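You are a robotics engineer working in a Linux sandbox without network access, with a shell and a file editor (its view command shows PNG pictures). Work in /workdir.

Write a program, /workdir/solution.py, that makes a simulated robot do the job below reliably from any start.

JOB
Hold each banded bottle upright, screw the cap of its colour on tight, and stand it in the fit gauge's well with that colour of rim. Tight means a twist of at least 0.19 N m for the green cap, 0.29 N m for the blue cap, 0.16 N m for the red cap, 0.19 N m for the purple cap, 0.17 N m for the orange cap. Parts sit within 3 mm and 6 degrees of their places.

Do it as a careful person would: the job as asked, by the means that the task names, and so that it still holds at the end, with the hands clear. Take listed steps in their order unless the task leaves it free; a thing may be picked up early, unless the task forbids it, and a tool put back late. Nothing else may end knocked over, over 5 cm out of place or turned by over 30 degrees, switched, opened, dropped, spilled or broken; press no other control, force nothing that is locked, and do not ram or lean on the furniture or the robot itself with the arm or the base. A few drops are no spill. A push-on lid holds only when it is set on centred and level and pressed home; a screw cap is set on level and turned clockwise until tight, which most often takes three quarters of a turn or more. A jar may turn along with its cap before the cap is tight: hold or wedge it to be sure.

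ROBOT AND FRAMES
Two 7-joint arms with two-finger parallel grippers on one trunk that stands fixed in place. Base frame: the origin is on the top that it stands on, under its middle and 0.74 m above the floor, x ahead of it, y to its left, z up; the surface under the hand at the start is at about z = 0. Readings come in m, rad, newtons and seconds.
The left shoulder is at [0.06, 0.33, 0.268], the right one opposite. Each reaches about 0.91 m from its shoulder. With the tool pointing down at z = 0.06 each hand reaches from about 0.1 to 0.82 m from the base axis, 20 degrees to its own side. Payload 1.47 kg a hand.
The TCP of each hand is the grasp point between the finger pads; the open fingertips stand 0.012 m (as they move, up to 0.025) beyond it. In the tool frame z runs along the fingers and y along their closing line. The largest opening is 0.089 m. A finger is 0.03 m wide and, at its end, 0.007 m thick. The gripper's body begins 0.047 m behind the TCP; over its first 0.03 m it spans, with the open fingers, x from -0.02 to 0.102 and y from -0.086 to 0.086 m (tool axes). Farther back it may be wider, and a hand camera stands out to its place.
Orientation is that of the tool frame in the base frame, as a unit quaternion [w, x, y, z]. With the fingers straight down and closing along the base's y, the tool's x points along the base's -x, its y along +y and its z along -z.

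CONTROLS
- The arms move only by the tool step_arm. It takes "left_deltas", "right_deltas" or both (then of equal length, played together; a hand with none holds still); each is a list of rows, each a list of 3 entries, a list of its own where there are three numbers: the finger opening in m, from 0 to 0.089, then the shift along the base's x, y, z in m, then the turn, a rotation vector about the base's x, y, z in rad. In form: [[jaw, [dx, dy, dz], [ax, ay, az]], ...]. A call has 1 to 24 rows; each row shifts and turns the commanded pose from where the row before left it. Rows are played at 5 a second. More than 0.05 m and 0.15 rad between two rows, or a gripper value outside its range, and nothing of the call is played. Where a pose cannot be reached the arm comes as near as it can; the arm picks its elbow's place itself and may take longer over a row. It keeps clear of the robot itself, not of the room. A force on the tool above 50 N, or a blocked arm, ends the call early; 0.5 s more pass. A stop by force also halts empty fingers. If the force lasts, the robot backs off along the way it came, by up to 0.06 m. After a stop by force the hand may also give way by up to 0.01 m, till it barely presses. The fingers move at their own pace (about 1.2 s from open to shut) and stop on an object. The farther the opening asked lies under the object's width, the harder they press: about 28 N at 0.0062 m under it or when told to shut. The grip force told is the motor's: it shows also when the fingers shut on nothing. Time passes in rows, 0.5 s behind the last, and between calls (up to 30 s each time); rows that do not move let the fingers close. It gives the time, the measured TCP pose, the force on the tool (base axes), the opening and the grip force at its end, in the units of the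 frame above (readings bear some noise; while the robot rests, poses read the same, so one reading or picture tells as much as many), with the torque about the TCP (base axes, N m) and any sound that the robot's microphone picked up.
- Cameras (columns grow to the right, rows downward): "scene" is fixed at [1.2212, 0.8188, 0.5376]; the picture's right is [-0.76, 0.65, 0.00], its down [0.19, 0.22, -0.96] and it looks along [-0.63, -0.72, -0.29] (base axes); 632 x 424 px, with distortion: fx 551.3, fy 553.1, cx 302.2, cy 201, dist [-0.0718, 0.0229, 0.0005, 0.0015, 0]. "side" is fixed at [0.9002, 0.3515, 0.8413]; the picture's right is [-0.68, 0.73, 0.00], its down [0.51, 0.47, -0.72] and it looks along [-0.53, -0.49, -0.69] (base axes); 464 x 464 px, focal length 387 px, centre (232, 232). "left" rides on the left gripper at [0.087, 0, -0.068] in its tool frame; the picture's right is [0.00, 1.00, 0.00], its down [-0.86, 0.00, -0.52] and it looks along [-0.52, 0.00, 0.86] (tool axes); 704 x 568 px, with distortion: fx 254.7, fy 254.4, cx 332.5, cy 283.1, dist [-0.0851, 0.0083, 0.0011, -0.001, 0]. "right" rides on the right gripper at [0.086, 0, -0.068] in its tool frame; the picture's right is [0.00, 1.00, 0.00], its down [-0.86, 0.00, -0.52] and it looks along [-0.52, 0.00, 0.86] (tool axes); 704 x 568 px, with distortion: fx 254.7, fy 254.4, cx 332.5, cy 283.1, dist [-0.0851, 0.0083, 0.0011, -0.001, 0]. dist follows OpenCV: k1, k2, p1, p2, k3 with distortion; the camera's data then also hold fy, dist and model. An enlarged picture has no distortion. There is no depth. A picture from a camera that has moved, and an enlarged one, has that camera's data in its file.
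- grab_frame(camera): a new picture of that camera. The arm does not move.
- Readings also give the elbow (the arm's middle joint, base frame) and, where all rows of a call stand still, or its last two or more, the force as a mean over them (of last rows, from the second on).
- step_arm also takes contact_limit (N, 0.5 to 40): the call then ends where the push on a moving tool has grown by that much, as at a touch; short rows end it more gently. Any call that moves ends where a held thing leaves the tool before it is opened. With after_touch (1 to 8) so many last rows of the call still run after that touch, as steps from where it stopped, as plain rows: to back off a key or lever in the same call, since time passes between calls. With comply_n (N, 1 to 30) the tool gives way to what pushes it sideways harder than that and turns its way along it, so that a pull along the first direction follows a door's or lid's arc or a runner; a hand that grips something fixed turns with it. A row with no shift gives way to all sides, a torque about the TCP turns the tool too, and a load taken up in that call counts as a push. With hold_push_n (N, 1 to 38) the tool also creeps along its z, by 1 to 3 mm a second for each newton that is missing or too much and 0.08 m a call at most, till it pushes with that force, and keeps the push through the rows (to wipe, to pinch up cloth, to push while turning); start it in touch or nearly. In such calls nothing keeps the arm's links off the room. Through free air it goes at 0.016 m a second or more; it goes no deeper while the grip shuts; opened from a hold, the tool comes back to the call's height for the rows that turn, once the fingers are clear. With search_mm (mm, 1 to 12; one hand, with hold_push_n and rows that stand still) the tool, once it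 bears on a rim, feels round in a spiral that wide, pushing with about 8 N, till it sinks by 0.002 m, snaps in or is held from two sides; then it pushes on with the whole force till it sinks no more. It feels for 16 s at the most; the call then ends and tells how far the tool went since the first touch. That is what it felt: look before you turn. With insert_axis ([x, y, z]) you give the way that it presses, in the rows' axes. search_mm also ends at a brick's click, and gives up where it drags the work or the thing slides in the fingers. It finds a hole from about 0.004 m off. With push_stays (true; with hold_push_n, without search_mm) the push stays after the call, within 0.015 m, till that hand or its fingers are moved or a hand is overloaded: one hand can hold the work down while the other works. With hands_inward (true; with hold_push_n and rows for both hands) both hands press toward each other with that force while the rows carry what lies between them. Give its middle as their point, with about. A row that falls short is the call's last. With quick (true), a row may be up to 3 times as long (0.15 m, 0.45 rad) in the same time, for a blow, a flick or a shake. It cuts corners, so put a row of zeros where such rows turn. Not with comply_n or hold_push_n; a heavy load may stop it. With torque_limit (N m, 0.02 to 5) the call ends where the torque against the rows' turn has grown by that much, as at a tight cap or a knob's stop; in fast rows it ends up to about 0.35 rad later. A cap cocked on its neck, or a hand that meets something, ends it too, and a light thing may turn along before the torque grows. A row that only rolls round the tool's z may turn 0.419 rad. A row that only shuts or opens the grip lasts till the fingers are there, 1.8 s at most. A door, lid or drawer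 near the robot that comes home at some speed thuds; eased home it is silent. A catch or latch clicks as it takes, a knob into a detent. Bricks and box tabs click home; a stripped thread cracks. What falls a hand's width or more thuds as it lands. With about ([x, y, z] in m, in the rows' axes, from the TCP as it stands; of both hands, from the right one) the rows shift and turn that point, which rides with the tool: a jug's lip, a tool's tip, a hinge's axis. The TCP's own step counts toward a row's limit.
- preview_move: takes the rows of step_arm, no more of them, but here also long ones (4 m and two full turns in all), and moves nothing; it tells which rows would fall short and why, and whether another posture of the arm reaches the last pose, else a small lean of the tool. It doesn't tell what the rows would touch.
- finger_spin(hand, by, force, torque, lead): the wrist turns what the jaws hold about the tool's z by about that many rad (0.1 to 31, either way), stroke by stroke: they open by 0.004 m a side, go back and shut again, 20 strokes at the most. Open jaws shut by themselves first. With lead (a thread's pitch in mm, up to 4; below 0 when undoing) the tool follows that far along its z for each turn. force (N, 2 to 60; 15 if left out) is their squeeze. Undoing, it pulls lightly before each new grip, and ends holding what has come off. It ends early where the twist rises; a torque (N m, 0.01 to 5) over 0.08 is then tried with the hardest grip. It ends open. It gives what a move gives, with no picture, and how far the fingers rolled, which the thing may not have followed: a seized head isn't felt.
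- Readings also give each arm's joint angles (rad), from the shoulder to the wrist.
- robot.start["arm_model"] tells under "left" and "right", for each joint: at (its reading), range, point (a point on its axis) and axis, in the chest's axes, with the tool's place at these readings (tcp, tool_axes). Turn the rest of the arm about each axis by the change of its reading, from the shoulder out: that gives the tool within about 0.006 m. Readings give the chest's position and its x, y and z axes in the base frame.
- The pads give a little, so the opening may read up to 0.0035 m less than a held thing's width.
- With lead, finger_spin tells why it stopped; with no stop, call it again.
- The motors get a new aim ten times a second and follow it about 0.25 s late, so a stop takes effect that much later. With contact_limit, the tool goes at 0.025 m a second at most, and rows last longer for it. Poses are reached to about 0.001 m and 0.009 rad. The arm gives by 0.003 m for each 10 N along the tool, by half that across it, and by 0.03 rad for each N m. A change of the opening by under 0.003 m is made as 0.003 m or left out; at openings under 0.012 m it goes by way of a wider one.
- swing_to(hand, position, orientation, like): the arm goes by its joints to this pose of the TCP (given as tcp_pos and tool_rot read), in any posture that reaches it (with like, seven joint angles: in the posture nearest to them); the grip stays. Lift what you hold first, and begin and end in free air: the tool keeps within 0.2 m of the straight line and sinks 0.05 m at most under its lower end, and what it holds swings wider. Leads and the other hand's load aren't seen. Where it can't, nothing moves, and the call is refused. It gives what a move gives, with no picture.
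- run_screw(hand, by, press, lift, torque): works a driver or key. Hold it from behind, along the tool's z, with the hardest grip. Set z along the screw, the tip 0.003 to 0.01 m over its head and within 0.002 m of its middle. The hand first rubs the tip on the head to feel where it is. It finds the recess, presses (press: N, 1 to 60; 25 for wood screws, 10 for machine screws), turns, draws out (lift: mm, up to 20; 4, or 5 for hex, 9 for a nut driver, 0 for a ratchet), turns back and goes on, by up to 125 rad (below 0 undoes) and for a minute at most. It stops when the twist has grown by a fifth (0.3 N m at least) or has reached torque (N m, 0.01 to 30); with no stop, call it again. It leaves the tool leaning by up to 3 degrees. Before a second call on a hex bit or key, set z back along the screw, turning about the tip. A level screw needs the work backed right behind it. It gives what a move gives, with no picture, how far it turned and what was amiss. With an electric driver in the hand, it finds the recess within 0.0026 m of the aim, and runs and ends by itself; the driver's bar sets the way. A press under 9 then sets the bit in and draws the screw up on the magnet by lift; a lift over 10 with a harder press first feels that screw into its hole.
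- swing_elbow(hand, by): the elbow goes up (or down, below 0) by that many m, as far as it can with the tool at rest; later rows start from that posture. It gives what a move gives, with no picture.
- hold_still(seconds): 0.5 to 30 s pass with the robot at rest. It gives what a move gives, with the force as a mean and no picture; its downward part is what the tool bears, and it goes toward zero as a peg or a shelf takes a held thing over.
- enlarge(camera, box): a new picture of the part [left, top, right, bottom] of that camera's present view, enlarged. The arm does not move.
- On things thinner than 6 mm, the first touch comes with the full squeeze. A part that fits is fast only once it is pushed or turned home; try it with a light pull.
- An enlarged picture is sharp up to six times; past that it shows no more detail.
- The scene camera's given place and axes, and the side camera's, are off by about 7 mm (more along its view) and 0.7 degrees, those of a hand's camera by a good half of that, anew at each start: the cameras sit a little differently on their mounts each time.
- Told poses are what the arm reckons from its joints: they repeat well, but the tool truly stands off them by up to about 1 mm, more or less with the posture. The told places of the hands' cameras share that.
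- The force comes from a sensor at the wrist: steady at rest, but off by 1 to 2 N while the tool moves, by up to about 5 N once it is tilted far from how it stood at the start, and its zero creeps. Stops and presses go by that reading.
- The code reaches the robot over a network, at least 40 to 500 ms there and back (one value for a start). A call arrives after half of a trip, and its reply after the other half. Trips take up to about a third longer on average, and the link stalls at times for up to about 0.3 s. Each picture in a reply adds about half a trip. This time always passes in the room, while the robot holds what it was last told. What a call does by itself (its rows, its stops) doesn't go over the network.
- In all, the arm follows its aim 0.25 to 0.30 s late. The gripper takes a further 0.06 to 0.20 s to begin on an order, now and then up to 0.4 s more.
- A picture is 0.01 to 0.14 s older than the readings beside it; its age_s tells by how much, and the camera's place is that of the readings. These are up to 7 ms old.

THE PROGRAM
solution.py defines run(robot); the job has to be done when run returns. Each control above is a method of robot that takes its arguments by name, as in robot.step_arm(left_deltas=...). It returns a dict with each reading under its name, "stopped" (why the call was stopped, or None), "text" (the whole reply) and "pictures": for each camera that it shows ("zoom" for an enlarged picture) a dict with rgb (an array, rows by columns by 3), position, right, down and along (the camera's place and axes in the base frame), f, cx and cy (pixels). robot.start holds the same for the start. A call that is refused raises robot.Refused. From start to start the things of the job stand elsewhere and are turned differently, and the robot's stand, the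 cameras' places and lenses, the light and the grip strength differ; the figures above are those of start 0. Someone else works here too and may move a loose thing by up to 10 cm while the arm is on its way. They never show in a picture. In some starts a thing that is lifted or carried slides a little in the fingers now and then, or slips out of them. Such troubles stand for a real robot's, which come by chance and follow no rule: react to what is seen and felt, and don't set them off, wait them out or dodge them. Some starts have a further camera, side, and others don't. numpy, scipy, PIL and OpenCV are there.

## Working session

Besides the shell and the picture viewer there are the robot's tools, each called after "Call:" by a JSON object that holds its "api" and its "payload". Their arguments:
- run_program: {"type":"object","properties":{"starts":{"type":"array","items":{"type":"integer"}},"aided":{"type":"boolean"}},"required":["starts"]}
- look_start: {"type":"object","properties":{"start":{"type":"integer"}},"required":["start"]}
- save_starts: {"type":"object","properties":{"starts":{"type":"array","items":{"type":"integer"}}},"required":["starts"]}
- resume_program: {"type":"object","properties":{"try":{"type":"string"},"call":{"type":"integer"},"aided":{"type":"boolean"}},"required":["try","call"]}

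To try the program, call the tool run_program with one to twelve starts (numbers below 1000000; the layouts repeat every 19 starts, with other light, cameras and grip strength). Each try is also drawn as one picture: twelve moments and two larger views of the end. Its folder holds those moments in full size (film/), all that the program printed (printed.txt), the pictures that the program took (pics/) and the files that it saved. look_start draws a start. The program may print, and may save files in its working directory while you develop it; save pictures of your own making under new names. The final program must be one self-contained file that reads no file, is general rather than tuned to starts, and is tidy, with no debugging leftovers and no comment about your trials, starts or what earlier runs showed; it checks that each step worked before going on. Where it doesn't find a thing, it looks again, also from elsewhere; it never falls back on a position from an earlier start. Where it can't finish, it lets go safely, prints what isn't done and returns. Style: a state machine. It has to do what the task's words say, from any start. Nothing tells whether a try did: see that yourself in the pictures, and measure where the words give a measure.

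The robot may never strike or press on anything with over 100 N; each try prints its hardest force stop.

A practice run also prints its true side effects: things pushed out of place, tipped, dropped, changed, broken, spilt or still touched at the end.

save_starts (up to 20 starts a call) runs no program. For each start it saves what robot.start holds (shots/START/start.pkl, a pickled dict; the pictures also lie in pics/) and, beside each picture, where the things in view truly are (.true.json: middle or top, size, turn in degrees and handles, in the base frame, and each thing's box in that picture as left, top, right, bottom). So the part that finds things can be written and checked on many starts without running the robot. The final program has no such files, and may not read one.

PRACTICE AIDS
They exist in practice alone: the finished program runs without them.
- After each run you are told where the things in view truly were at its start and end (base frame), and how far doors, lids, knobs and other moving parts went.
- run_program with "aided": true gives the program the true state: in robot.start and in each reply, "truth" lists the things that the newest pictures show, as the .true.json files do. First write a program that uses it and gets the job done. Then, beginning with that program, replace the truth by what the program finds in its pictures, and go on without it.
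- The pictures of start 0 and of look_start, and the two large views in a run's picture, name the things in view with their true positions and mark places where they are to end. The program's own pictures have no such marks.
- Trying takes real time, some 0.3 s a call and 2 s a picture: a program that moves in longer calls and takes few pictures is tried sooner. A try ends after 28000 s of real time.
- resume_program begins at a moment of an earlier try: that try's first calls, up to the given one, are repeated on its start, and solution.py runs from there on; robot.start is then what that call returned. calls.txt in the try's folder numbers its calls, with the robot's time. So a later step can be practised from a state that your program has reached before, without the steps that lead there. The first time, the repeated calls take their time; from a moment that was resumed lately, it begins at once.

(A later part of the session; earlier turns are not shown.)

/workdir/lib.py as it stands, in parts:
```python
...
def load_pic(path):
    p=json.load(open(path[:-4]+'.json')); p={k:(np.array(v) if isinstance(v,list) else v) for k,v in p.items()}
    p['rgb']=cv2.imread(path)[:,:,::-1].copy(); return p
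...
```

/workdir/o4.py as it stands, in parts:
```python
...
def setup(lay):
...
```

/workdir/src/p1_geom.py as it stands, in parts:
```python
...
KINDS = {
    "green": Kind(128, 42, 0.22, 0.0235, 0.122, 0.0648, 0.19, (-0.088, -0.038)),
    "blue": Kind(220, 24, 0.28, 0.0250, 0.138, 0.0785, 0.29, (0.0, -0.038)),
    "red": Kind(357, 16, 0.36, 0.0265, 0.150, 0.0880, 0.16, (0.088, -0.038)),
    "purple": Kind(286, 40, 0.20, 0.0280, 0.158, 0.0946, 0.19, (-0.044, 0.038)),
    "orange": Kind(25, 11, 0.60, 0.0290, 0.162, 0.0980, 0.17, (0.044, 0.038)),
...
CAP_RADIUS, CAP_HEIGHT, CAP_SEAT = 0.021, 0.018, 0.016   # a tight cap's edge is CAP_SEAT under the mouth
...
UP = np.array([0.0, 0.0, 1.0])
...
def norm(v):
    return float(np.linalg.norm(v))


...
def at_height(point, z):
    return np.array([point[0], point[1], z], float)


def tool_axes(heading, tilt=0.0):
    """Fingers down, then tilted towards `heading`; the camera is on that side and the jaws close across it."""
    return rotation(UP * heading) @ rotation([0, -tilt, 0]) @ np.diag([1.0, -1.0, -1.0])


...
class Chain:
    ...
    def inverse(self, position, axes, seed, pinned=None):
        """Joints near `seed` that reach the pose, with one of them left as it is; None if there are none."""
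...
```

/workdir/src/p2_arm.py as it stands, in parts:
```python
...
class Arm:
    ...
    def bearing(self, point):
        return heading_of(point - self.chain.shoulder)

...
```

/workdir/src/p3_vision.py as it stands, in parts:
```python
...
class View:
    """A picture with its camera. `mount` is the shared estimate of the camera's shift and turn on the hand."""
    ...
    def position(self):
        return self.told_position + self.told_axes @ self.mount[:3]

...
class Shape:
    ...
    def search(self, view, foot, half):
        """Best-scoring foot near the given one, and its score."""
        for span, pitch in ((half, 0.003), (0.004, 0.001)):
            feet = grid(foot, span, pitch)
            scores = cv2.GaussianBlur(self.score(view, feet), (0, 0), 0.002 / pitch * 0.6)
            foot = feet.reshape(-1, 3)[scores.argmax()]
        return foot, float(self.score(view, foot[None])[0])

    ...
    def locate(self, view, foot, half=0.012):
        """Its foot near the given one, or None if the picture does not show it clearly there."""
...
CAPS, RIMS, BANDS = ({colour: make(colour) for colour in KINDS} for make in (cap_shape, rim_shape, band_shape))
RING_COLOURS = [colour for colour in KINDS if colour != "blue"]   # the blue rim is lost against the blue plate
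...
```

```bash
cd /workdir && cat lib.py | head -40; grep -n "stand \[" runs/013_start39/log.txt | cut -c1-900; grep -n -A14 "== stow" runs/013_start39/log.txt | head -24 | cut -c1-170; ls runs/013_start39/pics | head -40 | tr '\n' ' '
```

```text
import json,pickle,glob,numpy as np,cv2
def load_truth(s):
    T={}
    for f in glob.glob(f'shots/{s}/pics/*.true.json'):
        for t in json.load(open(f))['things']: T[t['name']]=t
    return T
def load_start(s): return pickle.load(open(f'shots/{s}/start.pkl','rb'))
def load_pic(path):
    p=json.load(open(path[:-4]+'.json')); p={k:(np.array(v) if isinstance(v,list) else v) for k,v in p.items()}
    p['rgb']=cv2.imread(path)[:,:,::-1].copy(); return p
def project(p,X):
    X=np.asarray(X,float)-p['position']
    z=X@p['along']; x=X@p['right']/z; y=X@p['down']/z
    if p.get('dist') is not None:
        k1,k2,p1,p2,k3=p['dist']; r2=np.minimum(x*x+y*y,5); g=1+k1*r2+k2*r2*r2+k3*r2**3
        x,y=x*g+2*p1*x*y+p2*(r2+2*x*x), y*g+p1*(r2+2*y*y)+2*p2*x*y
    u=p['f']*x+p['cx']; v=p.get('fy',p['f'])*y+p['cy']
    return np.stack([np.where(z>0,u,-1e4),np.where(z>0,v,-1e4)],-1)
def ortho(p,z,x0,x1,y0,y1,res):
    xs=np.arange(x1,x0,-res); ys=np.arange(y1,y0,-res)
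    X=np.stack(np.broadcast_arrays(xs[:,None],ys[None,:],z),-1)
    uv=project(p,X).astype(np.float32)
    return cv2.remap(p['rgb'],uv[...,0],uv[...,1],cv2.INTER_LINEAR)
47:   stand [0.374 0.032 0.   ] -2.356194490192345 [ 0.0003  0.0055 -0.0055 -0.0066 -0.0057 -0.0109] {'green': array([ 0.59 , -0.28 ,  0.002]), 'blue': array([ 0.71 , -0.384,  0.002]), 'red': array([ 0.662, -0.244,  0.002]), 'purple': array([ 0.538, -0.388,  0.002]), 'orange': array([ 0.642, -0.476,  0.002])} {'green': array([0.1563, 0.0639, 0.004 ]), 'blue': array([0.1406, 0.1631, 0.004 ]), 'red': array([0.255 , 0.0824, 0.004 ]), 'purple': array([0.1979, 0.1228, 0.004 ]), 'orange': array([0.0994, 0.1044, 0.004 ])} {'green': array([ 0.4259, -0.2571,  0.014 ]), 'blue': array([ 0.3825, -0.1806,  0.014 ]), 'red': array([ 0.339 , -0.1041,  0.014 ]), 'purple': array([ 0.3381, -0.2564,  0.014 ]), 'orange': array([ 0.2947, -0.1799,  0.014 ])}
144:== stow purple
145-  128 [229] step_ r [0.3757 0.033  0.1896] [0.1 0.2 0.3] Tz 0.01 gap 0.0412 j7 -0.11   
146-  129 [230] step_ r [0.3753 0.0331 0.2484] [ 0.3  0.6 -0.4] Tz 0.0 gap 0.0412 j7 -0.12   
147-  130 [232] swing r [ 0.3379 -0.2564  0.2487] [ 0.   0.6 -0.2] Tz 0.0 gap 0.0412 j7 -0.00   
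148-  131 [234] step_ r [ 0.3379 -0.2564  0.2484] [-0.1  0.5  0. ] Tz 0.0 gap 0.0412 j7 -0.00   
149-  132 pic right
150-  133 [235] step_ r [ 0.3381 -0.2563  0.233 ] [0.1 0.4 0.1] Tz 0.0 gap 0.0412 j7 0.00   
151-  134 [236] step_ r [ 0.3367 -0.2568  0.2331] [-0.1  0.5  0. ] Tz 0.0 gap 0.0412 j7 -0.00   
152-  135 [242] step_ r [ 0.3373 -0.2569  0.1831] [-0.1  0.6  1. ] Tz 0.0 gap 0.0412 j7 -0.01 {'contact_limit': 5} stopped in row 24 (right hand): the force on the tool c
153-  136 [243] step_ r [ 0.3373 -0.2569  0.183 ] [0.2 0.5 0.3] Tz 0.0 gap 0.0536 j7 -0.01   
154-  137 [244] step_ r [ 0.3367 -0.2569  0.2327] [ 0.1  0.4 -0.1] Tz 0.0 gap 0.0536 j7 -0.01   
155-  138 pic right
156-== choose purple
157-== find_bottle green
158-  139 [246] step_ r [ 0.3367 -0.257   0.2331] [0.1 0.5 0.2] Tz 0.0 gap 0.0536 j7 -0.01   
--
246:== stow green
247-  215 [377] step_ r [0.3756 0.0322 0.1546] [ 0.2  0.4 -0.4] Tz -0.01 gap 0.0412 j7 -0.10   
248-  216 [378] step_ r [0.3749 0.0315 0.2123] [ 0.1  0.4 -0.4] Tz 0.0 gap 0.0412 j7 -0.09   
249-  217 [380] swing r [ 0.4259 -0.2577  0.2129] [ 0.3  0.5 -0.1] Tz 0.0 gap 0.0412 j7 0.00   
250-  218 [381] step_ r [ 0.4258 -0.2564  0.2123] [ 0.4  0.5 -0.3] Tz 0.0 gap 0.0412 j7 -0.01   
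251-  219 pic right
252-  220 [383] step_ r [ 0.4256 -0.2582  0.1989] [ 0.3  0.3 -0.2] Tz 0.0 gap 0.0412 j7 0.00   
253-  221 [384] step_ r [ 0.4248 -0.2572  0.1978] [ 0.1  0.2 -0.1] Tz 0.0 gap 0.0412 j7 -0.01   
000_left.json 000_left.png 000_right.json 000_right.png 000_scene.json 000_scene.png 000_side.json 000_side.png 011_right.json 011_right.png 016_right.json 016_right.png 022_right.json 022_right.png 027_right.json 027_right.png 031_right.json 031_right.png 035_right.json 035_right.png 039_right.json 039_right.png 042_right.json 042_right.png 047_right.json 047_right.png 052_right.json 052_right.png 064_right.json 064_right.png 081_left.json 081_left.png 108_right.json 108_right.png 160_right.json 160_right.png 167_right.json 167_right.png 172_right.json 172_right.png 
```

```bash
cd /workdir && cat > w1.py <<'EOF'
import re,sys,glob
from numpy import array
for p in('p1_geom','p2_arm','p3_vision'): exec(open(f'src/{p}.py').read())
from lib import *
np.set_printoptions(precision=1,suppress=True,linewidth=220)
def gauge_marks(stowed):
    marks = {colour: (RIMS[colour], 0.0) for colour in RING_COLOURS}
    marks.update({colour: (CAPS[colour], KINDS[colour].height - CAP_SEAT) for colour in stowed})
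    return marks
def run_pics(d):
    files=sorted(glob.glob(f'runs/{d}/pics/*_right.png'),key=lambda f:int(f.split('/')[-1].split('_')[0]))[1:]
    k=0; state=col=None; stowed=[]; out=[]; info=None
    for l in open(f'runs/{d}/log.txt'):
        if l.startswith('== '):
            _,s,c=l.split()
            if s=='choose' and c!='None' and c not in stowed: stowed.append(c)
            state,col=s,c; n=0
        elif l.startswith('   stand'):
            m=re.match(r'\s+stand \[.*?\] \S+ \[(.*?)\] (\{.*?\}) (\{.*?\}) (\{.*?\})',l)
            info=(np.array(m[1].split(),float),eval(m[2]),eval(m[3]),eval(m[4]))
        elif 'pic right' in l:
            out.append((files[k],state,col,n,list(stowed))); k+=1; n+=1
    return out,info
if __name__=='__main__':
  for d in sys.argv[1:]:
    pics,(mount,bottles,caps,wells)=run_pics(d)
    for f,state,col,n,stowed in pics:
        if state=='stow' and n==0:
            v=View(load_pic(f),mount); o=[]
            for c,(shape,lift) in gauge_marks(stowed).items():
                s=shape.locate(v,wells[c]+lift*UP)
                o.append(f"{c[0].upper() if c in stowed else c[0]}:"+('-' if s is None else '%.1f'%(1000*norm((s-wells[c])[:2]))))
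            print(d[-2:],f[-13:-10],col[0],'z%.2f'%v.position[2],*o)
EOF
python3 w1.py 013_start39 013_start40 013_start41 013_start42 013_start44 013_start45 013_start46 2>&1 | head -50
```

```text
39 160 p z0.32 g:0.3 r:0.1 p:0.4 o:0.8
39 256 g z0.29 g:0.5 r:0.5 P:2.6 o:-
39 368 o z0.33 G:2.0 r:0.2 P:0.8 o:-
39 467 r z0.32 G:2.1 r:0.6 P:1.4 O:-
39 560 b z0.30 G:1.6 R:2.4 P:1.9 O:1.4
40 159 p z0.32 g:0.5 r:0.3 p:0.3 o:0.2
40 255 b z0.30 g:0.6 r:0.4 P:- o:1.5
40 352 g z0.28 g:0.6 r:- P:1.4 o:- B:1.0
40 450 o z0.32 G:1.5 r:0.2 P:1.1 o:0.2 B:-
40 549 r z0.31 G:0.9 r:1.3 P:0.4 O:0.6 B:0.9
41 153 b z0.30 g:- r:- p:- o:-
41 165 b z0.30 g:- r:- p:- o:-
41 179 b z0.30 g:- r:- p:- o:-
41 191 b z0.30 g:- r:- p:- o:-
41 202 b z0.30 g:- r:- p:- o:-
41 215 b z0.30 g:- r:- p:- o:-
41 227 b z0.30 g:- r:- p:- o:-
41 238 b z0.30 g:- r:- p:- o:-
41 249 b z0.30 g:- r:- p:- o:-
41 261 b z0.30 g:- r:- p:- o:-
42 154 p z0.31 g:0.6 r:0.4 p:- o:0.1
42 255 g z0.28 g:0.3 r:- P:2.6 o:0.5
42 357 r z0.31 G:0.4 r:0.3 P:- o:0.8
42 491 o z0.32 G:- R:1.7 P:- o:0.3
42 588 b z0.29 G:0.6 R:0.5 P:3.3 O:0.4
44 163 o z0.32 g:- r:0.2 p:- o:-
44 269 p z0.31 g:0.5 r:0.4 p:0.4 O:-
44 370 g z0.28 g:0.2 r:- P:1.0 O:-
44 508 b z0.30 G:0.5 r:0.4 P:- O:-
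44 604 r z0.31 G:1.4 r:0.6 P:- O:0.7 B:-
45 150 p z0.32 g:- r:0.2 p:0.5 o:0.3
45 257 r z0.31 g:- r:- P:2.0 o:0.3
45 354 b z0.30 g:- R:- P:- o:0.5
45 459 g z0.28 g:1.0 R:- P:- o:- B:1.3
45 552 o z0.32 G:- R:1.8 P:- o:0.7 B:-
46 184 r z0.31 g:0.1 r:0.2 p:- o:-
46 284 o z0.32 g:0.6 R:1.8 p:1.0 o:-
46 383 g z0.28 g:- R:- p:0.1 O:2.1
46 479 p z0.32 G:0.3 R:- p:0.3 O:-
46 598 b z0.30 G:1.0 R:1.7 P:2.1 O:0.8
```

```bash
cd /workdir && cat > w2.py <<'EOF'
import re,glob,numpy as np
o=[]
for f in sorted(glob.glob('runs/01[23]_*/log.txt')):
    st=None; prev=None; tot=0
    for l in open(f):
        if l.startswith('== '):
            if st=='screw': o.append(round(tot,1))
            st=l.split()[1]; tot=0
        m=re.search(r'j7 (\S+)',l)
        if m:
            j=float(m[1])
            if st=='screw' and 'hold_push_n' in l: tot+=j-prev
            prev=j
print(sorted(o))
exec(open('o4.py').read().split("if __name__")[0])
link,L,R,w,plan,T=setup(11); ch=R.chain
for z in(.17,.25,.37):
    print(z,*[(r,None if (j:=ch.inverse(at_height(ch.shoulder,z)+[r,0,0],tool_axes(0),[0,-.1,0,1.5,0,1.2,0],pinned=2)) is None else round(j[3],2)) for r in(.5,.53,.55,.57,.59,.61,.63,.65)])
print(ch.limits.T)
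for lay in range(19):
    link,L,R,w,plan,T=setup(lay); sh=R.chain.shoulder
    print(lay,'well r min %.2f'%min(norm((p-sh)[:2]) for p in w.wells.values()),'bottle r %.2f..%.2f'%(min(r:=[norm((p-sh)[:2]) for p in w.bottles.values()]),max(r)),'b %.0f..%.0f'%(min(b:=[np.degrees(R.bearing(p)) for p in w.bottles.values()]),max(b)),'cap-left %.2f'%min(norm((p-L.chain.shoulder)[:2]) for p in w.caps.values()),R.position.round(2),L.position.round(2))
EOF
python3 w2.py
```

```text
[1.3, 5.6, 7.2, 7.2, 7.3, 7.3, 7.3, 7.3, 7.3, 7.3, 7.3, 7.3, 7.3, 7.3, 7.3, 7.3, 7.3, 7.4, 7.4, 7.4, 7.4, 7.4, 7.4, 7.4, 7.4, 7.4, 7.4, 7.4, 7.4, 7.4, 7.4, 7.4, 7.4, 7.4, 7.4, 7.4, 7.4, 7.4, 7.4, 7.4, 7.4, 7.4, 7.4, 7.4, 7.4, 7.4, 7.4, 7.4, 7.4, 7.4, 7.4, 7.4, 7.4, 7.4, 7.4, 7.5, 7.5, 7.7]
0.17 (0.5, np.float64(2.02)) (0.53, np.float64(1.89)) (0.55, np.float64(1.8)) (0.57, np.float64(1.71)) (0.59, np.float64(1.61)) (0.61, np.float64(1.5)) (0.63, np.float64(1.38)) (0.65, np.float64(1.24))
0.25 (0.5, np.float64(1.87)) (0.53, np.float64(1.75)) (0.55, np.float64(1.65)) (0.57, np.float64(1.56)) (0.59, np.float64(1.45)) (0.61, np.float64(1.33)) (0.63, np.float64(1.19)) (0.65, np.float64(1.02))
0.37 (0.5, np.float64(1.53)) (0.53, np.float64(1.38)) (0.55, np.float64(1.27)) (0.57, np.float64(1.14)) (0.59, np.float64(0.99)) (0.61, np.float64(0.77)) (0.63, None) (0.65, None)
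[[-3.054 -2.025 -3.054 -0.052 -3.054 -1.658 -3.054]
 [ 3.054  2.059  3.054  3.159  3.054  3.107  3.054]]
0 well r min 0.36 bottle r 0.48..0.65 b -18..9 cap-left 0.22 [ 0.43 -0.3   0.3 ] [0.53 0.02 0.3 ]
1 well r min 0.28 bottle r 0.48..0.65 b -14..8 cap-left 0.19 [ 0.46 -0.46  0.34] [0.46 0.02 0.28]
2 well r min 0.30 bottle r 0.40..0.65 b -14..6 cap-left 0.20 [ 0.41 -0.35  0.26] [0.55 0.03 0.28]
3 well r min 0.32 bottle r 0.42..0.52 b -17..10 cap-left 0.18 [ 0.34 -0.32  0.36] [ 0.46 -0.01  0.3 ]
4 well r min 0.29 bottle r 0.51..0.73 b -20..-0 cap-left 0.29 [ 0.39 -0.38  0.29] [0.46 0.02 0.28]
5 well r min 0.31 bottle r 0.49..0.74 b -18..0 cap-left 0.31 [ 0.42 -0.46  0.26] [ 0.46 -0.01  0.27]
6 well r min 0.30 bottle r 0.43..0.67 b -14..6 cap-left 0.21 [ 0.26 -0.68  0.28] [0.5  0.01 0.25]
7 well r min 0.23 bottle r 0.33..0.54 b -17..17 cap-left 0.14 [ 0.44 -0.5   0.28] [0.5  0.03 0.28]
8 well r min 0.31 bottle r 0.45..0.59 b -22..6 cap-left 0.25 [ 0.46 -0.41  0.29] [0.46 0.06 0.25]
9 well r min 0.23 bottle r 0.32..0.57 b -3..21 cap-left 0.13 [ 0.39 -0.34  0.33] [0.49 0.03 0.35]
10 well r min 0.45 bottle r 0.64..0.85 b -25..-8 cap-left 0.38 [ 0.31 -0.48  0.26] [ 0.53 -0.    0.26]
11 well r min 0.26 bottle r 0.54..0.74 b -23..-3 cap-left 0.31 [ 0.43 -0.47  0.27] [ 0.46 -0.06  0.23]
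12 well r min 0.32 bottle r 0.65..0.79 b -25..-8 cap-left 0.39 [ 0.38 -0.52  0.35] [ 0.46 -0.    0.36]
13 well r min 0.35 bottle r 0.62..0.84 b -27..-7 cap-left 0.39 [ 0.43 -0.48  0.28] [ 0.46 -0.06  0.23]
14 well r min 0.24 bottle r 0.37..0.56 b -8..17 cap-left 0.16 [ 0.36 -0.29  0.33] [0.39 0.05 0.33]
15 well r min 0.23 bottle r 0.46..0.63 b -20..6 cap-left 0.21 [ 0.23 -0.69  0.29] [ 0.46 -0.02  0.27]
16 well r min 0.29 bottle r 0.48..0.71 b -15..6 cap-left 0.21 [ 0.37 -0.36  0.34] [0.39 0.03 0.31]
17 well r min 0.24 bottle r 0.52..0.72 b -19..6 cap-left 0.19 [ 0.42 -0.36  0.28] [0.39 0.05 0.33]
18 well r min 0.29 bottle r 0.39..0.57 b -11..15 cap-left 0.16 [ 0.35 -0.3   0.32] [0.52 0.01 0.3 ]
```

```bash
cd /workdir && for f in runs/01[23]_*/log.txt; do n=$(grep -c "== screw" $f); m=$(grep -c "== set_cap" $f); [ $n -gt $m ] && echo $f $n $m; done; f=$(for f in runs/01[23]_*/log.txt; do n=$(grep -c "== screw" $f); m=$(grep -c "== set_cap" $f); [ $n -gt $m ] && echo $f; done | head -1); c=$(grep "== screw" $f | uniq -d | head -1); grep -B9 -A42 -m1 "$c" $f | sed "s/stopped in row/STOP/; s/(right hand): //; s/  */ /g; s/'//g" | cut -c1-190
```

```text
runs/013_start46/log.txt 6 5
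 484 [806] step_ r [0.2206 0.1428 0.0302] [0.2 0.1 1.1] Tz 0.02 gap 0.0416 j7 0.02 
== set_cap blue
 485 [807] step_ r [0.2201 0.1433 0.0502] [ 0.2 -0.1 0.5] Tz 0.02 gap 0.0416 j7 0.02 
 486 [809] step_ r [0.2202 0.1426 0.2039] [0.1 0.1 0.4] Tz 0.02 gap 0.0416 j7 0.01 
 487 [813] swing r [0.4114 0.0206 0.2039] [0. 0.4 0.6] Tz 0.03 gap 0.0416 j7 -2.75 
 488 [814] step_ r [0.4109 0.0209 0.1848] [0.1 0.7 0.8] Tz 0.02 gap 0.0416 j7 -2.74 
 489 [815] step_ r [0.4112 0.021 0.1739] [-0.2 0. 0.8] Tz 0.02 gap 0.0416 j7 -2.73 
 490 [817] step_ r [0.4109 0.0211 0.1537] [0.2 0.1 1.2] Tz 0.03 gap 0.0416 j7 -2.73 {contact_limit: 4} STOP 10 the force on the tool changed by as much as was asked; the commanded pose now 
 491 [819] step_ r [0.411 0.0211 0.1536] [0.1 0. 0.8] Tz 0.03 gap 0.0537 j7 -2.73 
== screw blue
 492 [820] step_ r [0.411 0.0211 0.1536] [0.2 0.3 0.9] Tz 0.03 gap 0.0504 j7 -2.73 
 493 [821] step_ r [0.4112 0.0211 0.1502] [0. 0.3 0.9] Tz 0.03 gap 0.0504 j7 -2.73 
 494 [822] step_ r [0.411 0.0211 0.1499] [0.1 0.1 0.7] Tz 0.03 gap 0.0504 j7 -2.75 
 495 [823] step_ r [0.4111 0.0211 0.15 ] [0.1 0.1 0.9] Tz 0.03 gap 0.0504 j7 -2.75 
 496 [824] step_ r [0.4112 0.0208 0.15 ] [ 0.2 -0.2 1.1] Tz 0.02 gap 0.0416 j7 -2.75 
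 497 [833] step_ r [0.4111 0.0211 0.148 ] [-2. -0.9 4.7] Tz 0.07 gap 0.0416 j7 0.78 {hold_push_n: 4, torque_limit: 0.07} 
 498 [837] step_ r [0.4112 0.0213 0.1469] [-0.4 0.5 3.5] Tz 0.01 gap 0.0416 j7 2.69 {hold_push_n: 4, torque_limit: 0.07} 
 499 [838] step_ r [0.411 0.021 0.1467] [0.3 0.3 0.7] Tz 0.02 gap 0.0513 j7 2.69 
 500 [839] step_ r [0.4109 0.0209 0.1489] [0. 0.1 0.7] Tz 0.02 gap 0.0513 j7 2.69 
 501 [843] step_ r [0.4113 0.0205 0.1486] [0.4 0.1 1. ] Tz 0.04 gap 0.0513 j7 -2.68 
 502 [844] step_ r [0.4106 0.0211 0.1498] [0.2 0.1 0.9] Tz 0.03 gap 0.0513 j7 -2.67 
 503 [845] step_ r [0.4115 0.0214 0.1513] [ 1.1 -0.9 3.2] Tz 0.02 gap 0.0416 j7 -2.68 
 504 [846] step_ r [0.4114 0.0208 0.1511] [0.9 0.2 1.4] Tz -0.01 gap 0.0416 j7 -2.51 {hold_push_n: 4, torque_limit: 0.07} STOP 3 the torque grew by the amount asked; the commanded pose is no
== tighten blue
 505 [848] step_ r [0.4114 0.0208 0.151 ] [0.1 0.2 0.8] Tz 0.02 gap 0.0504 j7 -2.51 
 506 [849] step_ r [0.4114 0.0207 0.1499] [0. 0.3 0.8] Tz 0.02 gap 0.0504 j7 -2.51 
 507 [851] step_ r [0.4113 0.0203 0.1502] [-0.1 0.2 0.8] Tz 0.03 gap 0.0504 j7 -0.41 
 508 [852] step_ r [0.4113 0.0202 0.1504] [0.2 0.1 0.9] Tz 0.02 gap 0.0504 j7 -0.42 
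 509 [854] step_ r [0.4109 0.0205 0.1505] [-0.3 0.2 1. ] Tz 0.03 gap 0.0411 j7 -0.42 
 510 [855] step_ r [0.411 0.0206 0.1505] [-1.1 0.5 1.8] Tz 0.06 gap 0.0411 j7 -0.38 
 511 [856] step_ r [0.4111 0.0205 0.1504] [-0.9 0.6 1.2] Tz 0.06 gap 0.0411 j7 -0.33 
 512 [856] step_ r [0.4109 0.0205 0.1504] [-0.4 0.4 0.7] Tz 0.05 gap 0.0411 j7 -0.28 
 513 [857] step_ r [0.4108 0.0205 0.1504] [-0.3 0.1 0.7] Tz 0.06 gap 0.0411 j7 -0.23 
 514 [858] step_ r [0.4109 0.0205 0.1503] [-0.2 0.4 0.8] Tz 0.05 gap 0.0411 j7 -0.18 
 515 [859] step_ r [0.4111 0.0203 0.1503] [-1. 1. 0.9] Tz 0.07 gap 0.0411 j7 -0.14 
 516 [860] step_ r [0.411 0.0204 0.1503] [-0.9 0.9 0.9] Tz 0.06 gap 0.0411 j7 -0.08 
 517 [861] step_ r [0.4109 0.0204 0.1503] [-0.9 0.8 0.7] Tz 0.05 gap 0.0411 j7 -0.04 
 518 [862] step_ r [0.4108 0.0204 0.1503] [-0.7 0.7 0.8] Tz 0.06 gap 0.0411 j7 0.01 
== screw blue
 519 [863] step_ r [0.4108 0.0204 0.1502] [0. 0.4 0.8] Tz 0.02 gap 0.0513 j7 0.01 
 520 [864] step_ r [0.4108 0.0204 0.1502] [0.1 0.4 1.1] Tz 0.02 gap 0.0513 j7 0.01 
 521 [866] step_ r [0.4121 0.0203 0.1495] [0.1 0.4 0.8] Tz 0.03 gap 0.0513 j7 -2.71 
 522 [867] step_ r [0.4108 0.0209 0.1504] [0.3 0.5 0.9] Tz 0.02 gap 0.0513 j7 -2.72 
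 523 [869] step_ r [0.4109 0.0209 0.1506] [0.2 0.1 0.9] Tz 0.02 gap 0.0407 j7 -2.72 
 524 [873] step_ r [0.4107 0.0208 0.1499] [0.6 0.2 1.4] Tz -0.09 gap 0.0407 j7 -1.45 {hold_push_n: 4, torque_limit: 0.07} STOP 10 the torque grew by the amount asked; the commanded pose is n
== tighten blue
 525 [874] step_ r [0.4106 0.0209 0.1499] [0.3 0.6 0.5] Tz 0.02 gap 0.0508 j7 -1.45 
 526 [875] step_ r [0.4107 0.0209 0.1499] [0.2 0.4 0.6] Tz 0.02 gap 0.0508 j7 -1.45 
 527 [877] step_ r [0.4113 0.0202 0.1498] [0.3 0.4 0.7] Tz 0.02 gap 0.0508 j7 -0.40 
 528 [878] step_ r [0.4106 0.0211 0.1499] [0.3 0.3 0.6] Tz 0.02 gap 0.0508 j7 -0.39 
 529 [879] step_ r [0.4107 0.0211 0.15 ] [0.3 0.6 0.9] Tz 0.02 gap 0.0411 j7 -0.39 
 530 [880] step_ r [0.4105 0.0212 0.1499] [0. 0.4 0.8] Tz 0.17 gap 0.0411 j7 -0.35 
```

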